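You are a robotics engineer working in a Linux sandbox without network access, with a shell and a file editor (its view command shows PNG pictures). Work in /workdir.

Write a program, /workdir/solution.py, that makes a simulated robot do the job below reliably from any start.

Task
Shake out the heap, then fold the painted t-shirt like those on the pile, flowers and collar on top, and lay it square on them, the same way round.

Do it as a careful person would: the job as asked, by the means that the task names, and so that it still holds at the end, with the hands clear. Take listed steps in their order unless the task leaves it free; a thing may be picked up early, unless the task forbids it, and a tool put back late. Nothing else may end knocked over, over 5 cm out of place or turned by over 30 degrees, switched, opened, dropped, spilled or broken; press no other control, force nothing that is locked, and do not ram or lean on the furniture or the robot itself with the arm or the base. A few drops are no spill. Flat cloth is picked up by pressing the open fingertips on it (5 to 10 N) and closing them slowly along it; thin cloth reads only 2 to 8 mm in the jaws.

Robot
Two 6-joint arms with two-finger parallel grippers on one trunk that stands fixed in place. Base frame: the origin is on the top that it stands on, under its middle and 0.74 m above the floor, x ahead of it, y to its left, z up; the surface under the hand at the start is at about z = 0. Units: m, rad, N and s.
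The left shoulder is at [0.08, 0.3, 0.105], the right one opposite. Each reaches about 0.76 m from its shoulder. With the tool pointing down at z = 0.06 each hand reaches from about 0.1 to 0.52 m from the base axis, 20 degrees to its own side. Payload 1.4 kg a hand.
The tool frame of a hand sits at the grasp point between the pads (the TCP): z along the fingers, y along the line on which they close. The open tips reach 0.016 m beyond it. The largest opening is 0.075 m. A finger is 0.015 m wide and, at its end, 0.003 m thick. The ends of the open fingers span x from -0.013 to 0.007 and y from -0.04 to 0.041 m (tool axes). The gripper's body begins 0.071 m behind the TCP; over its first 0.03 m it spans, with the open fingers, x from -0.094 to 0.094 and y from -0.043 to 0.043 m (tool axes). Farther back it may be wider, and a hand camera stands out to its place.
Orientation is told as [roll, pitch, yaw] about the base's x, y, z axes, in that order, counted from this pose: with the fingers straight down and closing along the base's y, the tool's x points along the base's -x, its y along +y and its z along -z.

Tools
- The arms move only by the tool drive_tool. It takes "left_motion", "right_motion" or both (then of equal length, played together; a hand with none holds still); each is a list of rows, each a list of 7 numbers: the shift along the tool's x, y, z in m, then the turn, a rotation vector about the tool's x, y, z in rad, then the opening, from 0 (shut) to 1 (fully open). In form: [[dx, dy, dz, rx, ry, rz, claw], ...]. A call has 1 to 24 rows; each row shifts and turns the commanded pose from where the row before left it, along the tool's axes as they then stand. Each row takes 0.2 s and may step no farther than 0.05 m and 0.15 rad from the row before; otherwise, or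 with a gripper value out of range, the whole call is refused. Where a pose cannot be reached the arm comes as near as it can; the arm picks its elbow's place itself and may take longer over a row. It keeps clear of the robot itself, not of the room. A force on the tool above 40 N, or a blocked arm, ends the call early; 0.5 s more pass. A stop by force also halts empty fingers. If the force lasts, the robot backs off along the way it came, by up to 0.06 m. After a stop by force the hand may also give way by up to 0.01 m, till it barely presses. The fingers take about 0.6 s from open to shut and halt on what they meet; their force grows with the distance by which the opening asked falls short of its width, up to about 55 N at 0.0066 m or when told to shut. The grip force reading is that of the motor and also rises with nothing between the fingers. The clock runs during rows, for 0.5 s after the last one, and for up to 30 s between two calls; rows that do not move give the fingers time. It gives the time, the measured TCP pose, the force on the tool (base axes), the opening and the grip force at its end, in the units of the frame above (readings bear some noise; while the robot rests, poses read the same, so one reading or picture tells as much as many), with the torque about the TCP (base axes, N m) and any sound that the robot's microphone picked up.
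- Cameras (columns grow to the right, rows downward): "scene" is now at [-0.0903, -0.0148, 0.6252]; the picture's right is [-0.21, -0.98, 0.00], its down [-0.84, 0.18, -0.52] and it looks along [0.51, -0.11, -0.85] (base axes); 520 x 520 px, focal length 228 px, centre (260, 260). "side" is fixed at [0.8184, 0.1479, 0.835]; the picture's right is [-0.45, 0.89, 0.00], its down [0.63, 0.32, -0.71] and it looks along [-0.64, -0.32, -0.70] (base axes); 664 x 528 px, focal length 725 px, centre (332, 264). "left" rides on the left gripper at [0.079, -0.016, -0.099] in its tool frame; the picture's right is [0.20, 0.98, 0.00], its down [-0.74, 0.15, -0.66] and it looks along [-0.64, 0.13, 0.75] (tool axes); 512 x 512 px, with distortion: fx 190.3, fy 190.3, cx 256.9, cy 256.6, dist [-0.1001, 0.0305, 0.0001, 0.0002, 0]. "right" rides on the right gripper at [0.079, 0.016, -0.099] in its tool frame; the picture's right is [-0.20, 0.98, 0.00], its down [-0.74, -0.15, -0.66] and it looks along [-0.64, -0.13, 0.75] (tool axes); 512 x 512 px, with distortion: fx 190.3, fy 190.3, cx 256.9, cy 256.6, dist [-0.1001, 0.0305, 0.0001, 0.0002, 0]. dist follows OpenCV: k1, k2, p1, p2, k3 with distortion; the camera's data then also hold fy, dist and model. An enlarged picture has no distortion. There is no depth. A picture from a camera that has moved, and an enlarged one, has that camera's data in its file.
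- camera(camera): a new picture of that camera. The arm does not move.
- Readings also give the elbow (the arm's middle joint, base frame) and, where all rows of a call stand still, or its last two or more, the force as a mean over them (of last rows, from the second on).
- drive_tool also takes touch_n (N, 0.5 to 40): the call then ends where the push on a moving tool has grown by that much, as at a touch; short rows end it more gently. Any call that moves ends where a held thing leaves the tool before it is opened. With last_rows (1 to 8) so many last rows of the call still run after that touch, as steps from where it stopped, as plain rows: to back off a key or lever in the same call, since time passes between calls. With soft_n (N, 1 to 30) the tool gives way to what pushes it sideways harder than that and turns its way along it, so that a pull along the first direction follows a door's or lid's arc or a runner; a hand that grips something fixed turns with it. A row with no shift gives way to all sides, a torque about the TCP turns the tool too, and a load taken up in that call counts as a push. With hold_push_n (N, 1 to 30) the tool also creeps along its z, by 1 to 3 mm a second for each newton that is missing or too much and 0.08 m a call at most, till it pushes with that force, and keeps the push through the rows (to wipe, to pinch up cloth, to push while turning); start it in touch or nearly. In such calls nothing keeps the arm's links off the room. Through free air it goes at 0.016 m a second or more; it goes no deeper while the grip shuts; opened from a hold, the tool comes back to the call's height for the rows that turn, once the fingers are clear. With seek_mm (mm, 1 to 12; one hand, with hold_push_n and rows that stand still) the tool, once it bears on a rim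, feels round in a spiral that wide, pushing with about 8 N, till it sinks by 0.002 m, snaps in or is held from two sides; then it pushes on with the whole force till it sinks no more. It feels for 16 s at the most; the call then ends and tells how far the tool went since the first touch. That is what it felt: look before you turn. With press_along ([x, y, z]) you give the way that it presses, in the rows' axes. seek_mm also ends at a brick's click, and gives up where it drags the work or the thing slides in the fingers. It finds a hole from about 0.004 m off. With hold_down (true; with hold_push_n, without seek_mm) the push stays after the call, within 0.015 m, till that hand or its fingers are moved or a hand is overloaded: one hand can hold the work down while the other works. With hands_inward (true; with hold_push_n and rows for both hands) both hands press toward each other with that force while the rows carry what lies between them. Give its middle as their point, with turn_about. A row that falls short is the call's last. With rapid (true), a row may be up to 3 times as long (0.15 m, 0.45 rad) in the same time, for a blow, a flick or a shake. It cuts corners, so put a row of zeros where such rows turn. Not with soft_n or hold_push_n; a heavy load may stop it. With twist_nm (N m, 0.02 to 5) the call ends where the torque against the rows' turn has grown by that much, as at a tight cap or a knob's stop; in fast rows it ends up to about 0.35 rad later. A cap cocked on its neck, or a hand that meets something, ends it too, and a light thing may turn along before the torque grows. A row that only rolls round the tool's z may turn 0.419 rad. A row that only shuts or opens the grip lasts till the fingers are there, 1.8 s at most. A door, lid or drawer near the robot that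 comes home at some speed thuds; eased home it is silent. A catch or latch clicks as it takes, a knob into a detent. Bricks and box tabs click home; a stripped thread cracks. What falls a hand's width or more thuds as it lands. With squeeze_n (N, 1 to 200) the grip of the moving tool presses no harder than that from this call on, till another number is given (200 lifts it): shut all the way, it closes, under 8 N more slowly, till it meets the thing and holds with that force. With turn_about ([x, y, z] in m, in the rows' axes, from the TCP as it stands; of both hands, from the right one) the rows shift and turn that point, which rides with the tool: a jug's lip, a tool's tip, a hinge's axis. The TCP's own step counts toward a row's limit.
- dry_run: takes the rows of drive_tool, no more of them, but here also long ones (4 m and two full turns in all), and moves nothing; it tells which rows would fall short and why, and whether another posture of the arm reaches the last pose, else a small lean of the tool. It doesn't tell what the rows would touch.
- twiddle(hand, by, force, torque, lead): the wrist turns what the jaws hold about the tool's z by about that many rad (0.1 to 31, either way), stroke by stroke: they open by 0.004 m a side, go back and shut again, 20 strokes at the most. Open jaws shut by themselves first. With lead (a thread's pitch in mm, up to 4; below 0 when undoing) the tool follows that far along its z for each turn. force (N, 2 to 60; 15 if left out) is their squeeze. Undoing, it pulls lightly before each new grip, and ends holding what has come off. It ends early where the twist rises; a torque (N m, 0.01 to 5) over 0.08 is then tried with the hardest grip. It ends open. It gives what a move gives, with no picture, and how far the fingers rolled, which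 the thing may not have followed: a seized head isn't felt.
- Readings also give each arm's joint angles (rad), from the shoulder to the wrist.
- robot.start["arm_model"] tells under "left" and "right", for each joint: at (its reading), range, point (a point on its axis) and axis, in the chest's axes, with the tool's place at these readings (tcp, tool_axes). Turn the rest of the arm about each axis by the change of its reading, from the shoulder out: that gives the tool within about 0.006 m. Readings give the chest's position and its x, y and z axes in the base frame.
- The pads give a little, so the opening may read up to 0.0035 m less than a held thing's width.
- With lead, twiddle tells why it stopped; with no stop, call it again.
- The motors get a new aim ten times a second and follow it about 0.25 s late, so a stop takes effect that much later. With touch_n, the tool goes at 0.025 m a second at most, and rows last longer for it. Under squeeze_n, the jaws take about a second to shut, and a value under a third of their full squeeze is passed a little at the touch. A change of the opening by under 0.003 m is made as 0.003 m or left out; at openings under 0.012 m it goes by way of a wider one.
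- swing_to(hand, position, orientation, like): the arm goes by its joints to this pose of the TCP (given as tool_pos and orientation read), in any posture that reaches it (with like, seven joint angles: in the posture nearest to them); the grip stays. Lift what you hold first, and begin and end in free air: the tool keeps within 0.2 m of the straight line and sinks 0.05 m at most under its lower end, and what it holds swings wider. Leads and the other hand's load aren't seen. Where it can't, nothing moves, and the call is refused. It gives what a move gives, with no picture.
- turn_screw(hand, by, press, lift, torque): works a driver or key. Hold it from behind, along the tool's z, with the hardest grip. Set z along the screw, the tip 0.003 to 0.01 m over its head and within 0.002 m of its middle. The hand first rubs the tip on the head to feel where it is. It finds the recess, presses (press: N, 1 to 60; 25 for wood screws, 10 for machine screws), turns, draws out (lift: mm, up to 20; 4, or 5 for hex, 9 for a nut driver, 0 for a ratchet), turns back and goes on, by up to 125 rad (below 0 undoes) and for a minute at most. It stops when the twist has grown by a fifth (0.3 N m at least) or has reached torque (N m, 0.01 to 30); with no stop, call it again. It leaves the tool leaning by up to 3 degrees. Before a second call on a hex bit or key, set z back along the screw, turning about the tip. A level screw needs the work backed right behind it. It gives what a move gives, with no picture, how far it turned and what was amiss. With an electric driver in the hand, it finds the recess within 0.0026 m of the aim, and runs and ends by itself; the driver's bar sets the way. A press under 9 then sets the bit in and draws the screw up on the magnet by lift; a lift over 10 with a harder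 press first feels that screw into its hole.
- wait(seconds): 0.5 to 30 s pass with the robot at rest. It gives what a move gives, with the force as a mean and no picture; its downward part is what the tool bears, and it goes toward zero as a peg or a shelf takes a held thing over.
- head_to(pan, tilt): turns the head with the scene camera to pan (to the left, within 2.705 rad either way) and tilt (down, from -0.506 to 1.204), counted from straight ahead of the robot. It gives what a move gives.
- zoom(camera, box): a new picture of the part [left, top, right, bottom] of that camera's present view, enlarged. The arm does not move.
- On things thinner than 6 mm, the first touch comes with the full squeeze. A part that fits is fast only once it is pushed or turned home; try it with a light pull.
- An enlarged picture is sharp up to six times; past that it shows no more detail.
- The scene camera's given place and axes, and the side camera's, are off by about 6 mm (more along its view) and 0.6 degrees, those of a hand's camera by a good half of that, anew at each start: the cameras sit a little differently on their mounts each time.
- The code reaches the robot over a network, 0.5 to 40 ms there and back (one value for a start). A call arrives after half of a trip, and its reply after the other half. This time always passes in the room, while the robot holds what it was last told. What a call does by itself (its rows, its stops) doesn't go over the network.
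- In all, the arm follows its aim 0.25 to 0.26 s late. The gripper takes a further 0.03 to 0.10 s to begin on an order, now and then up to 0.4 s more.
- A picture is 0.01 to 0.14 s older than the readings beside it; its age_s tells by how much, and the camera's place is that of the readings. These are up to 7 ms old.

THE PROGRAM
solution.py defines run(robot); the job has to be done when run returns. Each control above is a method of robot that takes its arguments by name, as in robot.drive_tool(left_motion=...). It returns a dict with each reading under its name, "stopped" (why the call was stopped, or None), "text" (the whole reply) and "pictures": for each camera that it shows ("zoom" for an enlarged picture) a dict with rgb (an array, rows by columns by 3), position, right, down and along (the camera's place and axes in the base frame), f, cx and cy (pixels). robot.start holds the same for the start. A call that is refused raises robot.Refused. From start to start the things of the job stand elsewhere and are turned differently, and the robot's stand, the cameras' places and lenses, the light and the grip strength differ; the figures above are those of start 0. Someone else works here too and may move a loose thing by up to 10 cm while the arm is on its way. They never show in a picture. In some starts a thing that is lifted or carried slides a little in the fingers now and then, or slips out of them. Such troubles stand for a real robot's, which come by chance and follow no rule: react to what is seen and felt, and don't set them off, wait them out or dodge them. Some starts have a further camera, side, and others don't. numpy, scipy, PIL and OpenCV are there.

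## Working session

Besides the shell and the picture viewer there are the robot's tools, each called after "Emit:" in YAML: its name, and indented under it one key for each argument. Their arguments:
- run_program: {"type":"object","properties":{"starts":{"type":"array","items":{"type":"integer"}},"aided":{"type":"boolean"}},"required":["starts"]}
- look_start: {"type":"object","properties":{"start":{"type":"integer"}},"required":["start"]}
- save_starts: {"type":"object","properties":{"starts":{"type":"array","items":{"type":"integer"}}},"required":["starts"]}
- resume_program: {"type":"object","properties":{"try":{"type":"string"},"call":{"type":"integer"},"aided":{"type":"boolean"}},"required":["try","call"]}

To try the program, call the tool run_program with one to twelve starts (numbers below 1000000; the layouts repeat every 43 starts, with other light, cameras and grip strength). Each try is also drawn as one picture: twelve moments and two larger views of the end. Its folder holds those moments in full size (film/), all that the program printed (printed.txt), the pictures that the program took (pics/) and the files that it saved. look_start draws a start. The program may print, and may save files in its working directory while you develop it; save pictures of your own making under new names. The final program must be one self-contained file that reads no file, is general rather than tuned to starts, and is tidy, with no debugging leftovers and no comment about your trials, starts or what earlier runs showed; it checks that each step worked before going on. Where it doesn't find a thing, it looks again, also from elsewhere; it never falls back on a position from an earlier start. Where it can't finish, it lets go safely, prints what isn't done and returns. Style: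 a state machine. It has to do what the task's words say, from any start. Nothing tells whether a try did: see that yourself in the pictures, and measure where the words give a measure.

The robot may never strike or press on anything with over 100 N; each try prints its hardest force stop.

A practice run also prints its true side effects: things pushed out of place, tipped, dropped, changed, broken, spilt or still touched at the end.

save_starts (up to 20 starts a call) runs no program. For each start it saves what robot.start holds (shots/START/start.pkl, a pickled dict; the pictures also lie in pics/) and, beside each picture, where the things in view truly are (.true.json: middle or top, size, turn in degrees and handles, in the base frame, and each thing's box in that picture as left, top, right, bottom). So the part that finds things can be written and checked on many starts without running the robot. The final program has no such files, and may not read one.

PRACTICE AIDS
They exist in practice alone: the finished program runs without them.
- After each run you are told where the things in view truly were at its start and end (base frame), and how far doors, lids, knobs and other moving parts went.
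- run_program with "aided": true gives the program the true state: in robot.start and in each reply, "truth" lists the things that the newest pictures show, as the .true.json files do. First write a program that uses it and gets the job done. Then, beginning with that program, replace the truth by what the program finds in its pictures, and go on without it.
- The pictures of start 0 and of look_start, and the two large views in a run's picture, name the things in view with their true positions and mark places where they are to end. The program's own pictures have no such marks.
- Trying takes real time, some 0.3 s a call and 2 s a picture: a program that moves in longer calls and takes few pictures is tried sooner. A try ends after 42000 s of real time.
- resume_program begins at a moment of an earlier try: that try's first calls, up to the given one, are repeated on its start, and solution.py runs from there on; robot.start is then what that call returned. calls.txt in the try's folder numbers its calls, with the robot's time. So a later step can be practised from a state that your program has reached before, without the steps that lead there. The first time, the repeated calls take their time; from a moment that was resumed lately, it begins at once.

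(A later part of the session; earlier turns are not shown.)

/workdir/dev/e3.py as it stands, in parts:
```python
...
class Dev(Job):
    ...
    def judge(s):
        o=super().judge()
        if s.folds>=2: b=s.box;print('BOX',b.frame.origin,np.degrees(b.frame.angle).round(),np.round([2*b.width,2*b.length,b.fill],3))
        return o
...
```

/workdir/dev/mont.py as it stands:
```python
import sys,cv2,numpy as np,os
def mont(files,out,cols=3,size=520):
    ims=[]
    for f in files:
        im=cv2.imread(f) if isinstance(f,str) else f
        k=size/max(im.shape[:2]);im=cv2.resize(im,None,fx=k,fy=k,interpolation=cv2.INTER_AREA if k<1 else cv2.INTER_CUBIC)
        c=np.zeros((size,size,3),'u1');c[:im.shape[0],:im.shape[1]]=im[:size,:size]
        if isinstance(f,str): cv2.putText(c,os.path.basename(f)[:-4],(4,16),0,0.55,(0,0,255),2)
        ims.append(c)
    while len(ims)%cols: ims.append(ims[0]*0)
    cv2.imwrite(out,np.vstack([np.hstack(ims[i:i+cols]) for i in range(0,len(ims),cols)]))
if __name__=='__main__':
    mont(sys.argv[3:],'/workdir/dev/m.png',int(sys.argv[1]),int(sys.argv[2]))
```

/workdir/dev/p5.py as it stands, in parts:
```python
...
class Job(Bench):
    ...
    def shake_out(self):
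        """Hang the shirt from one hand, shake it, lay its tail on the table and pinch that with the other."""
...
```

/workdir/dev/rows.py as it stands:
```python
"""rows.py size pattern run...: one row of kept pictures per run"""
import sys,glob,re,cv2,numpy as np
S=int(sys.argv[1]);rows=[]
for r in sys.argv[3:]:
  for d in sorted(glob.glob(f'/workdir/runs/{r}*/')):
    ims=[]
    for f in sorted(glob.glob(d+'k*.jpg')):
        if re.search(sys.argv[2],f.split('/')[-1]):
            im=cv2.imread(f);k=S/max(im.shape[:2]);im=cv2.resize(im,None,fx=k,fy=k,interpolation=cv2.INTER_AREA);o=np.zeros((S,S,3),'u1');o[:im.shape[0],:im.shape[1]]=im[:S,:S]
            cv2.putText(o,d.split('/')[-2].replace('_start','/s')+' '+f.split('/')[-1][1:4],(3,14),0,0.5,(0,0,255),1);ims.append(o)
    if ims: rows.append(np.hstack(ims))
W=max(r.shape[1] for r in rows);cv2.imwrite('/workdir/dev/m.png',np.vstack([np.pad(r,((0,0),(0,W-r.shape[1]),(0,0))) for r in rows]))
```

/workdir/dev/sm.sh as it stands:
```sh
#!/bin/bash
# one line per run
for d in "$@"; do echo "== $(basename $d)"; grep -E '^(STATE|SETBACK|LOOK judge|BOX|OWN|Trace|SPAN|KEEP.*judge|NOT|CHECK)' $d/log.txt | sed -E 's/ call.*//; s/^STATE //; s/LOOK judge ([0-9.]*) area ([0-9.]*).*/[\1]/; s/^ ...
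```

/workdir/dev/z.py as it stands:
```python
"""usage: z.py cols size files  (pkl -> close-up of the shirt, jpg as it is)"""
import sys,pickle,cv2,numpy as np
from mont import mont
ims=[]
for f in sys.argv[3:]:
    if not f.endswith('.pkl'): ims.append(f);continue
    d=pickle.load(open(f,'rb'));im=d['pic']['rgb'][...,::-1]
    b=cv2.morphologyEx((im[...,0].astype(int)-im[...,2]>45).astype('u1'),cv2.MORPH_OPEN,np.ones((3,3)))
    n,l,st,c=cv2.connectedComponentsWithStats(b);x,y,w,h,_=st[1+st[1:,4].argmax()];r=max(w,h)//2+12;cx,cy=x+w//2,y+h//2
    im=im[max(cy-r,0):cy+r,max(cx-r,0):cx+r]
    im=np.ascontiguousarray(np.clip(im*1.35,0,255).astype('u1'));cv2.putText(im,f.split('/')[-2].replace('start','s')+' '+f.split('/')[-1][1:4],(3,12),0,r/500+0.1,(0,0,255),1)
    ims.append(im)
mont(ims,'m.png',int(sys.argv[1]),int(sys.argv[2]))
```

```bash
cd /workdir/dev && sed -i 's/|CHECK)/|CHECK)/' sm.sh && ./sm.sh ../runs/088_start*; python3 rows.py 250 'top|inspect|relief' 088
```

```text
== 088_start11
survey [] k1@74 take_corner shake_out lay_across sp0.42 [11.3] k3@96 take_corner shake_out lay_across sp0.5 [2.0] k5@118 spread rehang take_corner shake_out lay_across sp0.491 [2.0] k7@140 spread rehang lay_across sp0.5 [5.5] k8@154 spread sp0.359 [7.6] k9@167 take_corner shake_out lay_across sp0.5 [6.4] k11@189 spread rehang take_corner shake_out lay_across sp0.487 [2.3] k13@211 
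== 088_start16
survey [] k1@77 take_corner shake_out lay_across sp0.433 [7.6] k3@100 take_corner shake_out lay_across sp0.45 [6.0] k5@123 spread rehang take_corner shake_out lay_across sp0.475 [11.3] k7@145 take_corner shake_out lay_across sp0.491 [2.7] k9@168 spread rehang lay_across sp0.5 [3.8] k10@182 spread sp0.418 [1.5] k11@196 fold_side [5.5] k12@205 BOX [ 0.273 -0.007] 16.0 [0.186 0.422 0.937] 
== 088_start18
survey [] k1@77 take_corner shake_out lay_across sp0.439 [11.2] k3@100 take_corner shake_out lay_across sp0.408 [2.5] k5@122 spread rehang take_corner shake_out lay_across sp0.448 [12.7] k7@144 take_corner shake_out lay_across sp0.448 [9.5] k9@167 take_corner shake_out lay_across sp0.5 [2.6] k11@189 spread rehang take_corner shake_out lay_across sp0.442 [10.9] k13@211 
== 088_start2
survey [] k1@73 take_corner shake_out lay_across sp0.3 [11.1] k3@93 take_corner shake_out lay_across sp0.5 [6.6] k5@115 spread rehang take_corner shake_out lay_across sp0.5 [4.2] k7@137 spread rehang lay_across SETBACK a hand fell short recover [6.0] k8@151 spread rehang take_corner shake_out lay_across sp0.5 [2.5] k10@174 spread sp0.4 [14.9] k11@185 take_corner shake_out lay_across sp0.5 [8.2] k13@207 
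== 088_start23
survey [] k1@81 take_corner shake_out lay_across sp0.488 [1.1] k3@104 inspect OWN corners [[-29, -64, 60], [264, -92, 7], [319, 238, 16], [-128, 112, 3]] neck [20, -73, 43] hem,cuffs [[147, 42, 2], [310, 226, 2], [253, -96, 11], [-121, 85, 3]] top 0.06 est [-6, 5, 0] CHECK off [ 82.  45. -23. -21.] bulge [40. 38. 25. 14.] [4.1 2.7 2.5 0.  0.4 inf] REDO take_off shake_out lay_across sp0.345 [7.2] k7@137 spread rehang lay_across sp0.457 [5.4] k8@151 spread rehang take_corner shake_out lay_across sp0.5 [2.1] k10@173 inspect OWN corners [[7, -146, 2], [297, -78, 12], [318, 237, 7], [-129, 93, 14]] neck [104, 98, 41] hem,cuffs [[7, -146, 2], [297, -78, 12], [315, 227, 19], [-129, 73, 25]] top 0.08 est [-6, 5, 0] CHECK off [ 74.  53. -26. -10.] bulge [40. 25. 23. 22.] [ 3.7  2.2  2.5 -0.1  0.5  inf] REDO take_off shake_out lay_across sp0.462 [10.7] k14@207 take_corner shake_out lay_across sp0.451 [10.9] k16@229 
== 088_start9
survey [] k1@69 take_corner shake_out lay_across sp0.425 [3.0] k3@92 spread rehang lay_across sp0.49 [4.6] k4@106 spread sp0.4 [1.6] k5@119 fold_side [5.2] k6@128 BOX [0.305 0.016] 36.0 [0.189 0.427 0.931] fold_half [] k8@139 BOX [ 0.408 -0.118] -149.0 [0.207 0.222 0.944] stack inspect OWN corners [[119, -99, 52], [89, 83, 66], [-143, 28, 2], [-75, -123, 50]] neck [-3, 89, 43] hem,cuffs [[-143, 28, 2], [8, 51, 48], [40, 22, 60], [-90, -16, 48]] top 0.088 est [-3, -4, 0] CHECK off [ 23. -17.  -2.  -4.] bulge [ 8.  7. 12.  3.] [1.2 1.  0.8 0.  0.8 0.5] REDO take_off shake_out lay_across sp0.461 [5.2] k13@184 spread rehang SETBACK a hand fell short recover [5.2] k14@189 spread rehang SETBACK a hand fell short recover [5.2] k15@194 spread rehang SETBACK a hand fell short recover [5.2] k16@199 spread rehang SETBACK a hand fell short recover [5.2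] k17@204 spread rehang SETBACK a hand fell short recover [5.1] k18@209 spread rehang SETBACK a hand fell short recover [5.1] k19@214 spread rehang SETBACK a hand fell short recover [5.2] k20@219 
```

View /workdir/dev/m.png

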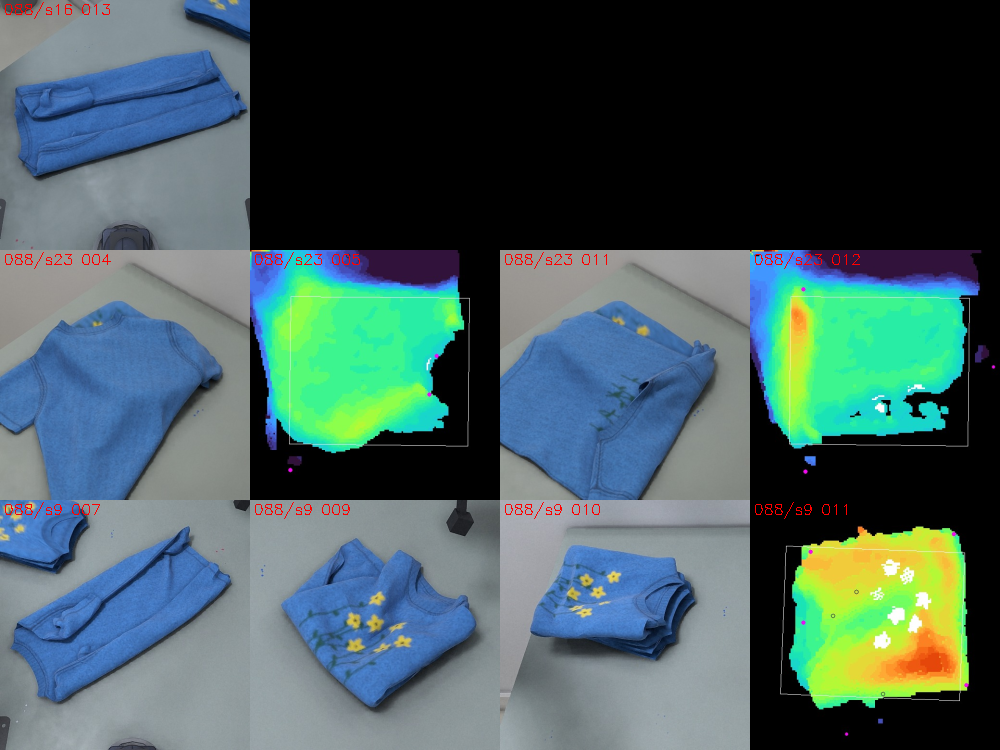

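```bash
cd /workdir/dev && python3 rows.py 235 'judge' 088_start11 088_start16 088_start18 088_start2/ 088_start2; python3 - <<'E'
import glob,cv2,numpy as np
rows=[]
for s in (11,16,18,2,23,9):
    fs=sorted(glob.glob(f'/workdir/runs/088_start{s}/k*judge.jpg'))[1:8];ims=[]
    for f in fs:
        im=cv2.imread(f);cv2.putText(im,f.split('/')[-1][1:4],(3,22),0,0.8,(0,0,255),2);ims.append(cv2.resize(im,(280,247),interpolation=cv2.INTER_AREA))
    rows.append(np.pad(np.hstack(ims),((0,0),(0,280*(7-len(ims))),(0,0))))
cv2.imwrite('m.png',np.vstack(rows))
E
```

```text
(no output)
```

View /workdir/dev/m.png

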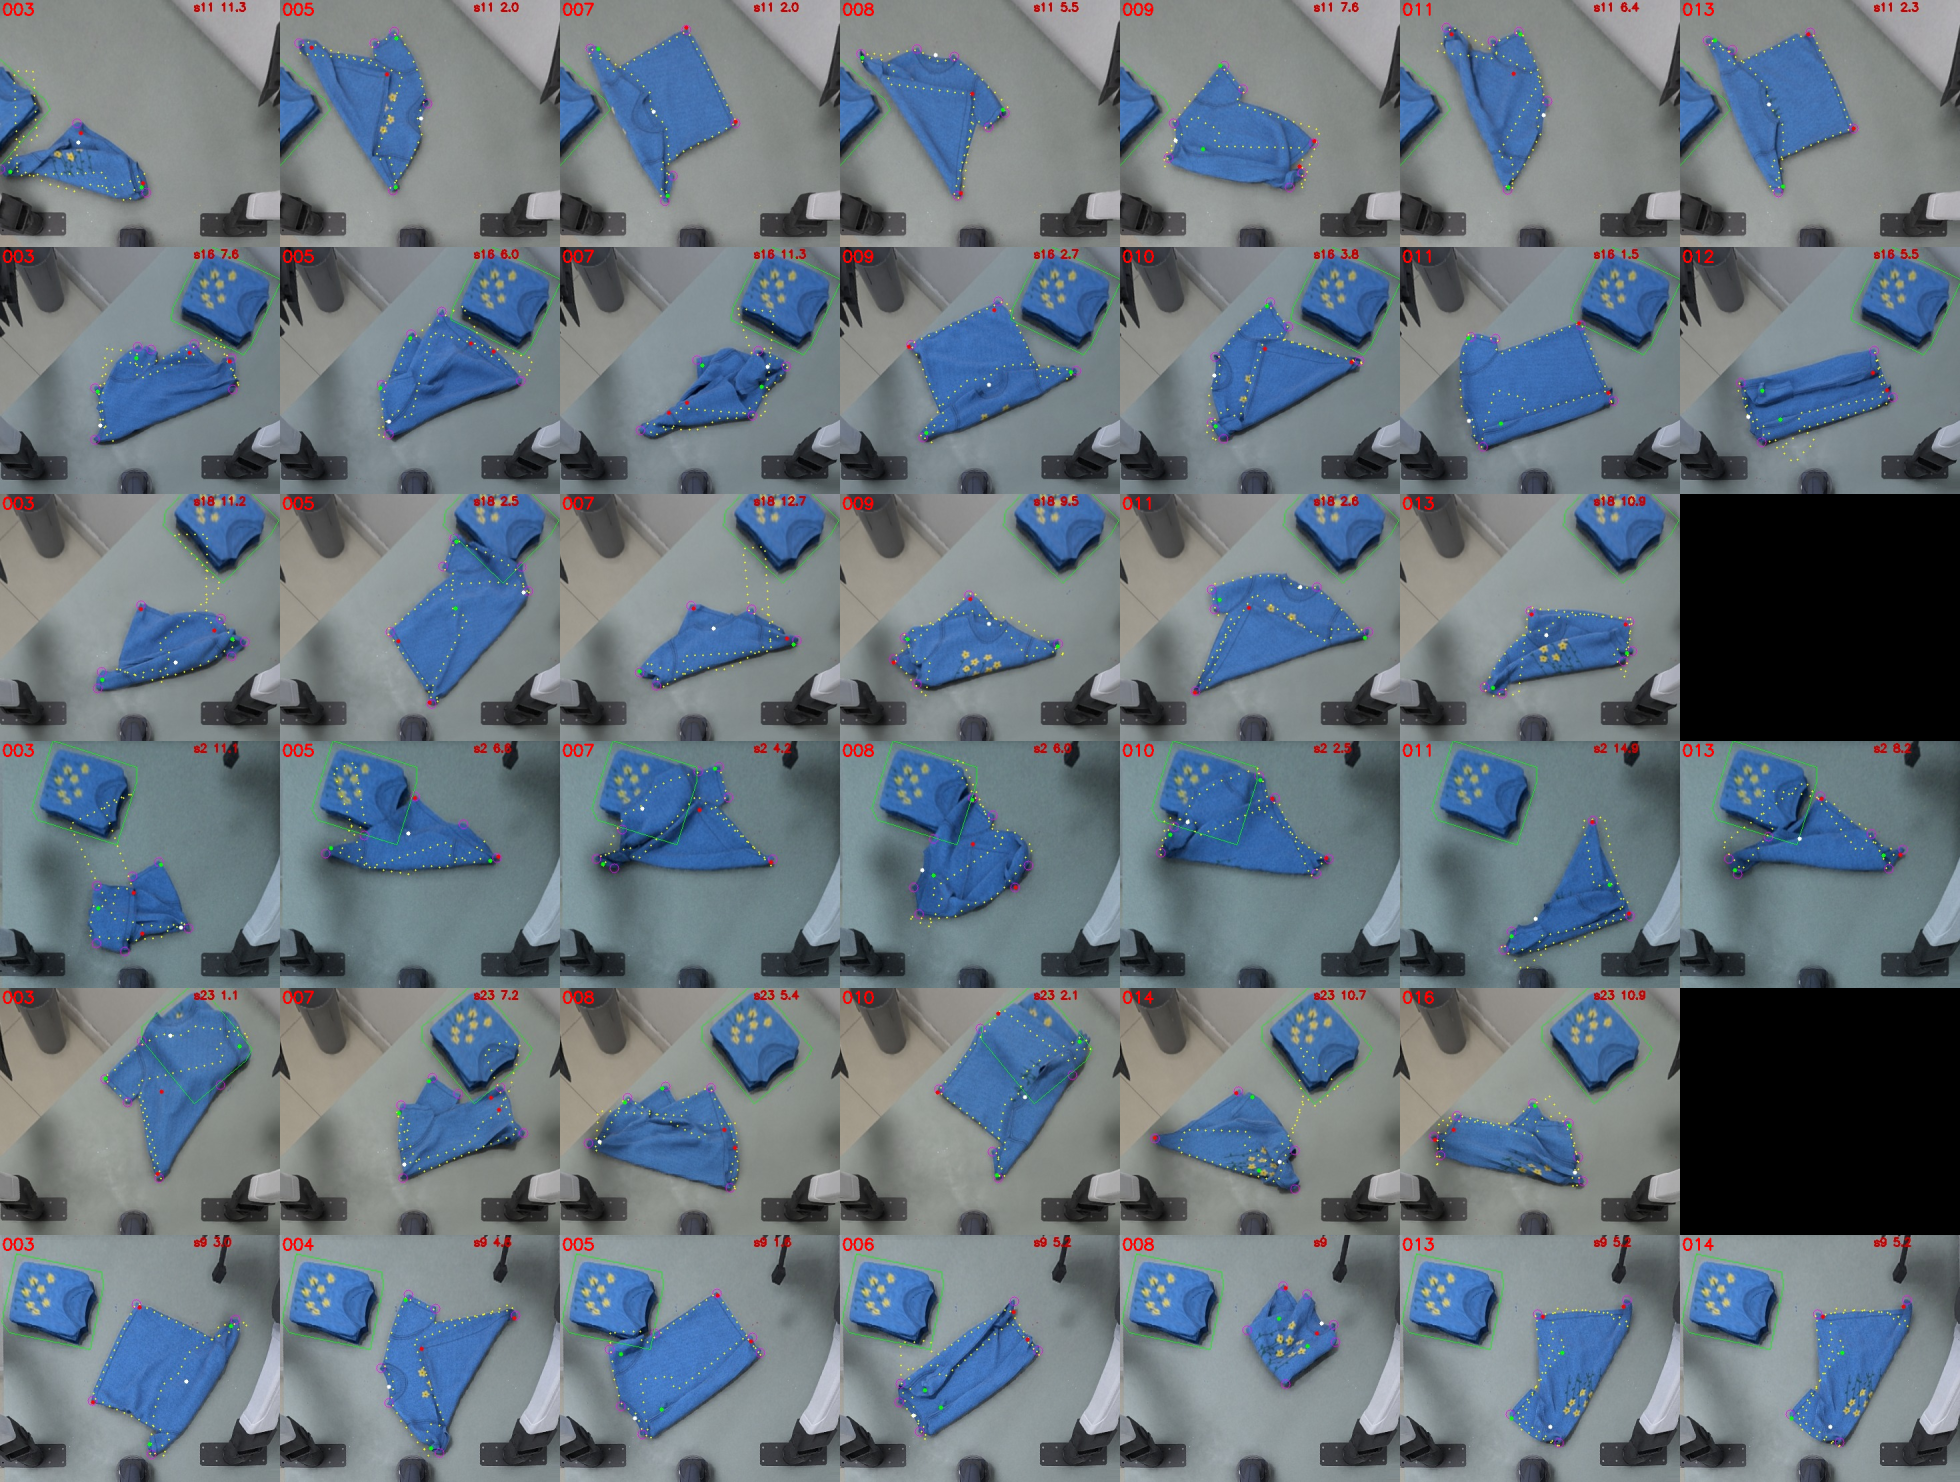

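```bash
cd /workdir/dev && grep -E '^STATE' ../runs/088_start9/log.txt | head -24 | awk '{print $2,$4,$6,$8}' | tr '\n' ';'; echo; awk '/STATE take_corner/{f=1} f{print} /STATE spread/{if(f)exit}' ../runs/088_start9/log.txt | grep -v lag | cut -c1-190; head -40 ../runs/088_start9/log.txt | grep -v lag| cut -c1-120
```

```text
survey 2 1.4 8;judge 68 70.2 80;take_corner 69 70.2 82;shake_out 73 79.4 239;lay_across 81 94.1 589;judge 90 110.1 890;spread 92 113.2 899;rehang 92 113.2 899;lay_across 96 122.8 992;judge 104 136.9 1259;spread 106 139.1 1273;judge 117 176.9 1543;fold_side 119 178.9 1545;judge 126 195.5 1735;fold_half 129 198.7 1741;judge 137 220.5 1986;stack 140 223.3 2006;inspect 148 248.1 2323;take_off 161 257.5 2336;shake_out 165 265.1 2436;lay_across 173 280.7 2646;judge 182 296.0 2847;spread 184 299.1 2850;rehang 184 299.1 2850;
STATE take_corner call 69 t 70.2 wall 82
SITE ['left'] [ 0.285 -0.015] -90.0 0.01 cpu 0.04
SITE ['right'] [0.405 0.09 ] 130.0 0.12 cpu 0.05
PINCH {'left': (array([0.089, 0.061]), array([-0.15,  0.28, -1.07]))}
  [70 drive_tool wall 15 dt 4.0 t 74.2] L [0.0965, 0.0537, 0.0684] F[0.5, -0.2, 1.0] w 0.0401
  [71 drive_tool wall 42 dt 1.7 t 75.9] L [0.0961, 0.052, 0.0224] F[2.5, -0.8, 16.4] w 0.0401
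  [72 drive_tool wall 68 dt 2.3 t 78.2] L [0.0959, 0.0599, 0.0221] F[4.3, -0.3, 16.6] w 0.0066
  [73 drive_tool wall 32 dt 1.2 t 79.4] L [0.0943, 0.0555, 0.0359] F[-0.3, 0.6, -2.0] w 0.0058
STATE shake_out call 73 t 79.4 wall 239
  [74 drive_tool wall 64 dt 2.5 t 81.9] L [0.2738, -0.0785, 0.5318] F[-1.2, 2.0, -2.2] w 0.0039
  [75 drive_tool wall 64 dt 2.3 t 84.2] L [0.2745, -0.0872, 0.5243] F[-0.4, 1.3, -5.1] w 0.0039
  [76 drive_tool wall 57 dt 2.3 t 86.5] L [0.2786, 0.3503, 0.2178] F[2.8, -0.9, 2.1] w 0.0037
TRUTH [[0.298, 0.248, 0.019], [0.271, 0.179, 0.011], [0.329, 0.136, 0.001], [0.287, 0.345, 0.18]] [0.39, 0.322, 0.057] 0.26 0.235
LOOK shake_out  area 0.063 pile [0.5   0.231] 168
KEEP k002_shake_out 77
PINCH {'right': (array([0.325, 0.149]), array([ 0.38, -0.18, -0.42]))}
  [78 drive_tool wall 49 dt 2.3 t 88.8] R [0.3291, 0.1382, 0.0664] F[3.4, 7.7, 2.2] w 0.0397
  [79 drive_tool wall 36 dt 1.7 t 90.5] R [0.3271, 0.1388, 0.0213] F[2.5, 2.3, 11.9] w 0.0397
  [80 drive_tool wall 50 dt 2.3 t 92.8] R [0.3235, 0.1397, 0.0205] F[-2.3, -3.3, 9.0] w 0.006
  [81 drive_tool wall 29 dt 1.3 t 94.1] R [0.3276, 0.1404, 0.042] F[1.5, 3.1, 1.3] w 0.0034
STATE lay_across call 81 t 94.1 wall 589
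SITE ['left', 'right'] [0.33 0.  ] 40.0 0.02 cpu 0.03
  [82 drive_tool wall 67 dt 2.9 t 97.0] L [0.2279, 0.104, 0.1572] F[-0.3, 0.2, -0.7] w 0.0036 R [0.4232, -0.1256, 0.1546] F[-4.9, -2.3, -2.3] w 0.0034
  [83 drive_tool wall 12 dt 0.8 t 97.8] L [0.228, 0.1025, 0.1575] F[0.4, 2.0, -0.9] w 0.0036 R [0.4236, -0.1266, 0.1545] F[-1.4, 0.0, -1.2] w 0.0034
  [84 drive_tool wall 11 dt 0.7 t 98.5] L [0.2104, 0.1227, 0.1559] F[0.5, -3.1, 0.8] w 0.0036 R [0.4401, -0.1483, 0.1535] F[-0.4, 0.8, -0.1] w 0.0034
  [85 drive_tool wall 14 dt 0.7 t 99.2] L [0.193, 0.143, 0.155] F[1.5, -3.3, 1.3] w 0.0036 R [0.4563, -0.1685, 0.153] F[1.6, 2.0, 2.1] w 0.0034
  [86 drive_tool wall 16 dt 0.7 t 99.9] L [0.176, 0.1556, 0.1569] F[4.0, -4.1, 1.7] w 0.0036 R [0.4619, -0.1774, 0.1527] F[-4.9, 2.5, -1.5] w 0.0035
SPAN 0.425 [[0.0, -0.3, 1.3], [0.3, -0.4, -1.0]] w [0.0036, 0.0035]
SITE ['left', 'right'] [ 0.27  -0.165] 56.0 5.37 cpu 0.13
  [87 drive_tool wall 57 dt 3.0 t 102.9] L [0.294, 0.2576, 0.4058] F[-0.3, -1.0, -4.5] w 0.0035 R [0.6493, 0.0148, 0.3834] F[-7.5, -1.7, -4.1] w 0.0029
  [88 drive_tool wall 41 dt 2.1 t 105.0] L [0.2947, 0.2591, 0.4072] F[0.5, -0.2, -2.7] w 0.0035 R [0.6464, 0.0132, 0.4017] F[-6.0, -1.7, -2.7] w 0.0027
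  [89 drive_tool wall 50 dt 2.8 t 107.8] L [0.0965, -0.0548, 0.0583] F[1.0, 1.8, -1.1] w 0.0035 R [0.4444, -0.2789, 0.0593] F[-1.7, 0.4, 0.8] w 0.0024
  [90 drive_tool wall 33 dt 2.3 t 110.1] L [0.0924, -0.0535, 0.1173] F[-0.3, 2.6, -1.8] w 0.0299 R [0.4499, -0.2738, 0.1148] F[3.8, 1.6, 1.2] w 0.0299
STATE judge call 90 t 110.1 wall 890
  [91 drive_tool wall 9 dt 3.1 t 113.2] L [0.3389, 0.4132, 0.1175] F[3.0, 0.6, 1.3] w 0.0299 R [0.5782, -0.1992, 0.108] F[-2.6, -0.5, -0.9] w 0.0299
TRUTH [[0.22, 0.122, 0.004], [0.504, -0.019, 0.008], [0.446, -0.294, 0.018], [0.093, -0.048, 0.005]] [0.282, -0.159, 0.002] 0.71 0.038
LOOK judge 3.0 area 0.107 pile [0.5   0.231] 168
KEEP k003_judge 92
STATE spread call 92 t 113.2 wall 899
  [1 head_to wall 1 dt 1.4 t 1.4]
STATE survey call 2 t 1.4 wall 8
  [4 drive_tool wall 1 dt 4.1 t 5.5] L [0.3455, 0.3866, 0.1171] F[3.1, 0.6, 2.0] w 0.075 R [0.5814, -0.1941, 0.1187] F[0
  [8 drive_tool wall 2 dt 3.2 t 8.7] L [0.3, -0.0227, 0.0591] F[1.0, -0.9, 1.8] w 0.0
  [10 drive_tool wall 2 dt 2.2 t 10.9] L [0.3007, -0.0224, 0.019] F[2.3, -3.5, 10.8] w 0.0
  [12 drive_tool wall 2 dt 3.1 t 14.0] L [0.3706, 0.297, 0.0584] F[0.6, 0.3, 1.6] w 0.0
  [14 drive_tool wall 2 dt 2.0 t 16.0] L [0.3711, 0.2971, 0.0147] F[0.3, 1.2, 9.4] w 0.0
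  [16 drive_tool wall 2 dt 2.4 t 18.4] L [0.5079, 0.05, 0.0585] F[-4.6, 2.8, -1.4] w 0.0
  [18 drive_tool wall 2 dt 2.3 t 20.7] L [0.5031, 0.0527, 0.0191] F[1.5, -1.6, 9.3] w 0.0
  [20 drive_tool wall 1 dt 1.8 t 22.5] L [0.4047, 0.015, 0.0584] F[0.7, -1.6, 1.2] w 0.0
  [22 drive_tool wall 2 dt 2.1 t 24.6] L [0.4044, 0.0144, 0.0182] F[3.9, -3.0, 10.0] w 0.0
  [24 drive_tool wall 2 dt 2.4 t 27.0] L [0.2687, 0.2936, 0.0594] F[1.6, -0.4, 0.8] w 0.0
  [26 drive_tool wall 1 dt 1.9 t 28.9] L [0.2683, 0.2951, 0.0146] F[0.6, -0.3, 12.1] w 0.0
  [28 drive_tool wall 1 dt 1.8 t 30.7] L [0.3395, 0.2253, 0.0568] F[0.9, -0.2, 0.6] w 0.0
  [30 drive_tool wall 1 dt 2.0 t 32.7] L [0.3376, 0.2239, 0.0148] F[0.2, 0.7, 11.0] w 0.0
  [31 drive_tool wall 1 dt 1.5 t 34.2] L [0.3448, 0.3916, 0.1153] F[0.4, 0.3, 0.4] w 0.0
  [33 drive_tool wall 1 dt 2.6 t 36.8] R [0.3378, 0.0171, 0.061] F[1.5, 0.5, 0.4] w 0.0
  [35 drive_tool wall 1 dt 2.2 t 39.0] R [0.3374, 0.0174, 0.0183] F[2.5, 4.0, 10.2] w 0.0
  [37 drive_tool wall 2 dt 2.4 t 41.4] R [0.5434, -0.3023, 0.0617] F[3.9, -0.5, 1.3] w 0.0
  [39 drive_tool wall 1 dt 2.1 t 43.5] R [0.5391, -0.3003, 0.0149] F[1.1, 0.4, 8.5] w 0.0
  [41 drive_tool wall 2 dt 3.2 t 46.7] R [0.204, -0.2249, 0.0546] F[2.3, 1.5, 0.9] w 0.0
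```

```bash
cd /workdir/dev && python3 - <<'E'
import glob,cv2,numpy as np
ims=[]
for s in (11,16,18,2,23,9):
    fs=sorted(glob.glob(f'/workdir/runs/088_start{s}/k*shake_out.jpg'))
    for f in fs:
        im=cv2.imread(f);cv2.putText(im,f.split('/')[-1][1:4],(3,22),0,0.8,(0,0,255),2);ims.append(cv2.resize(im,(280,247),interpolation=cv2.INTER_AREA))
ims+=[0*ims[0]]*(-len(ims)%7)
cv2.imwrite('m.png',np.vstack([np.hstack(ims[i:i+7]) for i in range(0,len(ims),7)]))
E
for s in 11 16 18 2 23 9; do echo s$s; grep -E '^SPAN' ../runs/088_start$s/log.txt | sed -E 's/\[\[.*\]\]//' | tr '\n' ';'; echo; done
```

```text
s11
SPAN 0.42  w [0.0038, 0.0042];SPAN 0.5  w [0.0042, 0.0042];SPAN 0.491  w [0.0038, 0.0042];SPAN 0.5  w [0.003, 0.0027];SPAN 0.359  w [0.003, 0.0042];SPAN 0.5  w [0.003, 0.003];SPAN 0.487  w [0.0027, 0.003];
s16
SPAN 0.433  w [0.004, 0.0025];SPAN 0.45  w [0.003, 0.0022];SPAN 0.475  w [0.0029, 0.0029];SPAN 0.491  w [0.004, 0.0036];SPAN 0.5  w [0.0036, 0.0022];SPAN 0.418  w [0.003, 0.0016];
s18
SPAN 0.439  w [0.004, 0.0043];SPAN 0.408  w [0.0032, 0.0032];SPAN 0.448  w [0.0029, 0.0043];SPAN 0.448  w [0.0054, 0.0029];SPAN 0.5  w [0.0036, 0.0047];SPAN 0.442  w [0.0043, 0.0054];
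s2
SPAN 0.3  w [0.002, 0.0027];SPAN 0.5  w [0.0043, 0.0051];SPAN 0.5  w [0.0047, 0.0027];SPAN 0.5  w [0.0023, 0.0027];SPAN 0.4  w [0.0047, 0.0027];SPAN 0.5  w [0.002, 0.0039];
s23
SPAN 0.488  w [0.003, 0.0038];SPAN 0.345  w [0.0023, 0.003];SPAN 0.457  w [0.0053, 0.0019];SPAN 0.5  w [0.003, 0.0023];SPAN 0.462  w [0.0027, 0.0023];SPAN 0.451  w [0.0023, 0.003];
s9
SPAN 0.425  w [0.0036, 0.0035];SPAN 0.49  w [0.0052, 0.0021];SPAN 0.4  w [0.0034, 0.0022];SPAN 0.461  w [0.0042, 0.0027];
```

View /workdir/dev/m.png

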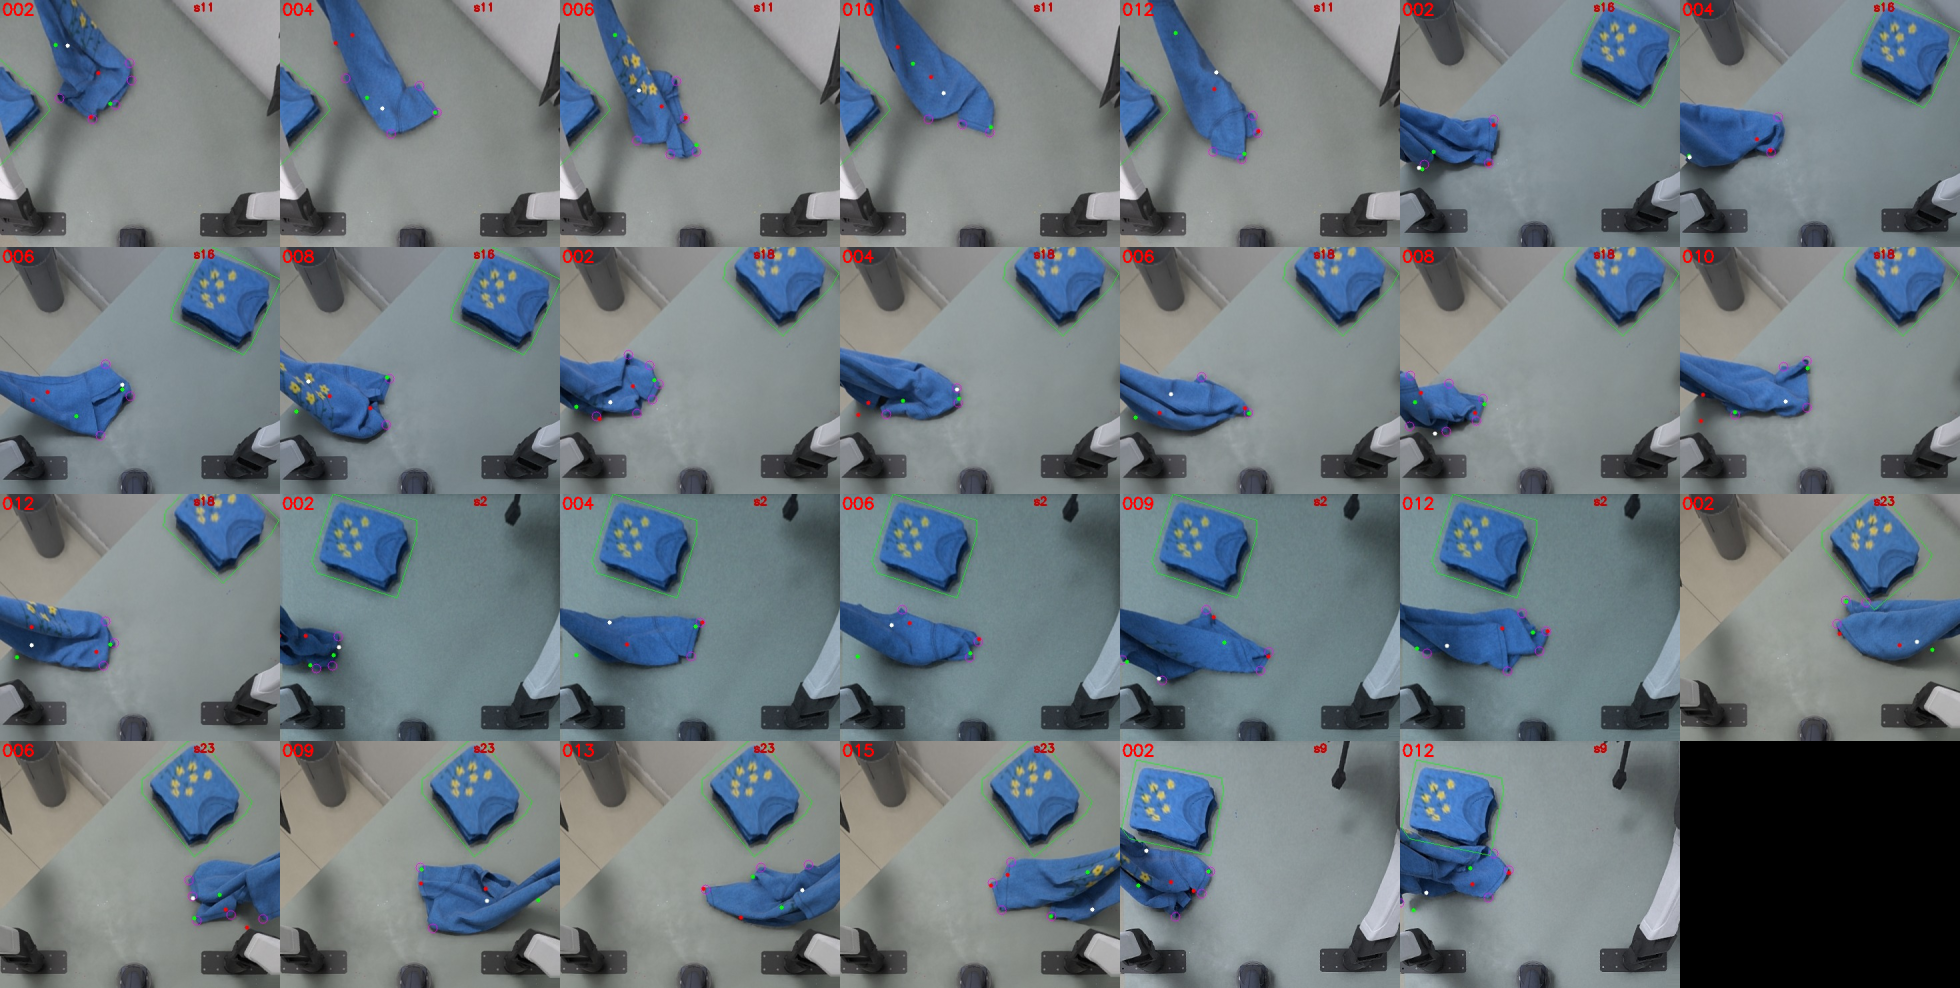

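```bash
cd /workdir/dev && grep -h -B4 'SETBACK a hand fell' ../runs/088_start9/log.txt | head -6 | cut -c1-700; echo; grep -h -B6 'SETBACK a hand fell' ../runs/088_start2/log.txt | cut -c1-700; echo; awk '/KEEP k005_judge/{f=1} f{print} /KEEP k006/{if(f)exit}' ../runs/088_start9/log.txt | cut -c1-200; for s in 2 9 11 16 18 23; do grep -h "SITE \['left', 'right'\]" ../runs/088_start$s/log.txt | awk 'NR%2==0' | head -3 | sed "s/^/s$s /"; done; python3 z.py 4 480 ../runs/088_start9/k005_judge.pkl ../runs/088_start9/k007_top.jpg ../runs/088_start9/k009_top.jpg ../runs/088_start16/k013_top.jpg ../runs/088_start11/k008_judge.pkl ../runs/088_start11/k009_judge.pkl ../runs/088_start2/k010_judge.pkl ../runs/088_start9/k013_judge.pkl
```

```text
PINCH {'left': (array([ 0.469, -0.025]), array([0.33, 0.26, 0.64])), 'right': (array([0.185, 0.05 ]), array([ 0.41, -0.08, -0.18]))}
  [185 drive_tool wall 3 dt 4.4 t 303.5] L [0.4675, -0.0198, 0.0766] F[-7.5, 4.3, -2.4] w 0.0388 R [0.1878, 0.04, 0.0716] F[0.3, 0.0, 0.5] w 0.039 !! ['left hand out of reach, approached as far as the arm can: row 17 (row 17: the arm would meet the other arm; short by 0.006 m and 0.017 rad)']
  [186 swing_to wall 0 dt 0.8 t 304.3]
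  [187 swing_to wall 1 dt 0.7 t 305.0]
SETBACK a hand fell short
--

  [144 drive_tool wall 10 dt 0.7 t 207.3] L [0.1455, 0.1429, 0.1575] F[1.3, -1.0, 1.6] w 0.0027 R [0.4587, -0.2084, 0.1583] F[-5.4, -1.3, -3.0] w 0.0035
  [lag [-3.  2. -0.] [0. 0. 1.] tip [0.149 0.152 0.14 ] [ 0.454 -0.214  0.139] 0
  faults [0.009] {'left': array([0.14, 0.16, 0.14]), 'right': array([ 0.46, -0.22,  0.14])}
  [145 drive_tool wall 12 dt 0.8 t 208.1] L [0.1454, 0.1429, 0.1575] F[1.9, -1.8, 1.2] w 0.0027 R [0.4645, -0.2163, 0.1577] F[-2.9, 0.5, -1.5] w 0.0035 !! ['left hand out of reach, approached as far as the arm can: row 1 (row 1: joint 6 at its end (1 is at the shoulder); short by 0.012 m and 0.07 rad)']
  [146 swing_to wall 10 dt 0.7 t 208.8]
  [147 swing_to wall 10 dt 0.7 t 209.5]
SETBACK a hand fell short

KEEP k005_judge 119
STATE fold_side call 119 t 178.9 wall 1545
  course 1.2 1.2 0.0 [[0.0, -0.0, -1.7], [0.2, 0.2, 0.7]]
  course 1.4 0.5 0.0 [[0.4, 0.2, 0.5], [0.2, 0.2, 0.7]]
  course 1.6 1.3 0.0 [[0.0, -0.0, -1.7], [0.2, -0.4, -1.0]]
  course 1.8 0.6 0.0 [[0.4, 0.2, 0.5], [0.2, -0.4, -1.0]]
PINCH {'left': (array([0.36, 0.23]), array([ 0.  , -0.  , -1.74])), 'right': (array([ 0.514, -0.064]), array([0.24, 0.2 , 0.69]))}
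  [120 drive_tool wall 3 dt 5.1 t 184.0] L [0.3621, 0.2286, 0.0732] F[-0.2, 0.6, 1.9] w 0.0406 R [0.5093, -0.071, 0.072] F[-4.3, -1.3, -0.9] w 0.0406
  [lag [-0.  1. -2.] [ 2.  1. -2.] tip [0.36  0.229 0.057] [ 0.512 -0.065  0.057] 0
  [121 drive_tool wall 25 dt 2.2 t 186.2] L [0.3611, 0.2306, 0.0168] F[0.7, 1.1, 10.8] w 0.0406 R [0.5111, -0.0692, 0.0178] F[1.5, 0.8, 10.6] w 0.0395
  [lag [ -7.   6. -16.] [-11.  -6. -32.] tip [0.359 0.231 0.001] [ 0.514 -0.063  0.002] 0
  [122 drive_tool wall 50 dt 2.4 t 188.6] L [0.3547, 0.2303, 0.016] F[-2.9, 0.6, 11.1] w 0.0048 R [0.5113, -0.0706, 0.0172] F[-2.7, -1.9, 8.9] w 0.0043
  [lag [ -2.   7. -17.] [-13.  -6. -34.] tip [ 0.352  0.231 -0.   ] [ 0.514 -0.064  0.002] 0
  [123 drive_tool wall 22 dt 1.1 t 189.7] L [0.3598, 0.2285, 0.0375] F[-0.1, -0.3, -2.9] w 0.0029 R [0.5098, -0.0706, 0.0366] F[-3.7, -1.9, -2.4] w 0.0041
  [lag [2. 2. 4.] [3. 1. 4.] tip [0.357 0.229 0.021] [ 0.512 -0.064  0.021] 0
  [124 drive_tool wall 33 dt 2.1 t 191.8] L [0.2555, 0.1554, 0.0454] F[2.3, -0.9, 0.9] w 0.0027 R [0.464, -0.1098, 0.0286] F[2.1, 2.0, -0.9] w 0.0041
  [lag [-0. -0. -0.] [ 0. -2.  3.] tip [0.258 0.161 0.029] [ 0.474 -0.099  0.021] 0
  [125 drive_tool wall 11 dt 0.7 t 192.5] L [0.2405, 0.1448, 0.0371] F[1.9, -2.3, 1.1] w 0.0027 R [0.4576, -0.1179, 0.0264] F[2.5, 1.7, -0.1] w 0.0041
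  [lag [-1.  0. -1.] [ 1. -2.  2.] tip [0.244 0.15  0.021] [ 0.468 -0.107  0.021] 0
  [126 drive_tool wall 42 dt 3.0 t 195.5] L [0.2051, 0.123, 0.0825] F[-1.6, 1.9, -2.5] w 0.0296 R [0.4267, -0.1438, 0.069] F[1.6, -0.3, -2.2] w 0.0301
  [lag [ 2. -3.  2.] [-0. -1.  0.] tip [0.208 0.129 0.067] [ 0.437 -0.132  0.071] 0
STATE judge call 126 t 195.5 wall 1735
  [127 drive_tool wall 3 dt 3.2 t 198.7] L [0.3339, 0.4147, 0.1146] F[-1.2, 0.0, -0.1] w 0.0296 R [0.579, -0.2002, 0.1144] F[-5.7, -1.5, -2.1] w 0.0301
  [lag [3. 1. 2.] [ 0. -0. -3.] tip [0.333 0.416 0.098] [ 0.589 -0.192  0.103] 0
TRUTH [[0.49, -0.121, 0.033], [0.408, -0.162, 0.012], [0.203, 0.098, 0.006], [0.255, 0.144, 0.014]] [0.179, 0.18, 0.002] 0.52 0.038
LOOK judge 5.2 area 0.079 pile [0.5   0.231] 168
KEEP k006_judge 128
s2 SITE ['left', 'right'] [0.165 0.   ] 0.0 6.44 cpu 0.25
s2 SITE ['left', 'right'] [0.36  0.015] 0.0 6.9 cpu 0.08
s2 SITE ['left', 'right'] [0.36  0.015] 0.0 6.9 cpu 0.08
s9 SITE ['left', 'right'] [ 0.27  -0.165] 56.0 5.37 cpu 0.13
s9 SITE ['left', 'right'] [ 0.33 -0.18] 64.0 2.11 cpu 0.07
s9 SITE ['left', 'right'] [ 0.315 -0.18 ] 64.0 0.26 cpu 0.08
s11 SITE ['left', 'right'] [0.18  0.165] -8.0 2.87 cpu 0.07
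s11 SITE ['left', 'right'] [0.345 0.18 ] -56.0 0.86 cpu 0.08
s11 SITE ['left', 'right'] [0.345 0.195] -64.0 0.78 cpu 0.07
s16 SITE ['left', 'right'] [ 0.24  -0.105] 24.0 0.48 cpu 0.06
s16 SITE ['left', 'right'] [ 0.24 -0.09] 24.0 0.57 cpu 0.08
s16 SITE ['left', 'right'] [ 0.255 -0.075] 24.0 0.78 cpu 0.07
s18 SITE ['left', 'right'] [ 0.21 -0.09] 16.0 0.35 cpu 0.07
s18 SITE ['left', 'right'] [ 0.27 -0.18] 48.0 0.23 cpu 0.07
s18 SITE ['left', 'right'] [ 0.225 -0.06 ] 16.0 0.36 cpu 0.07
s23 SITE ['left', 'right'] [ 0.345 -0.225] 56.0 2.22 cpu 0.06
s23 SITE ['left', 'right'] [ 0.21  -0.105] 16.0 3.11 cpu 0.07
s23 SITE ['left', 'right'] [0.195 0.075] -16.0 2.23 cpu 0.07
```

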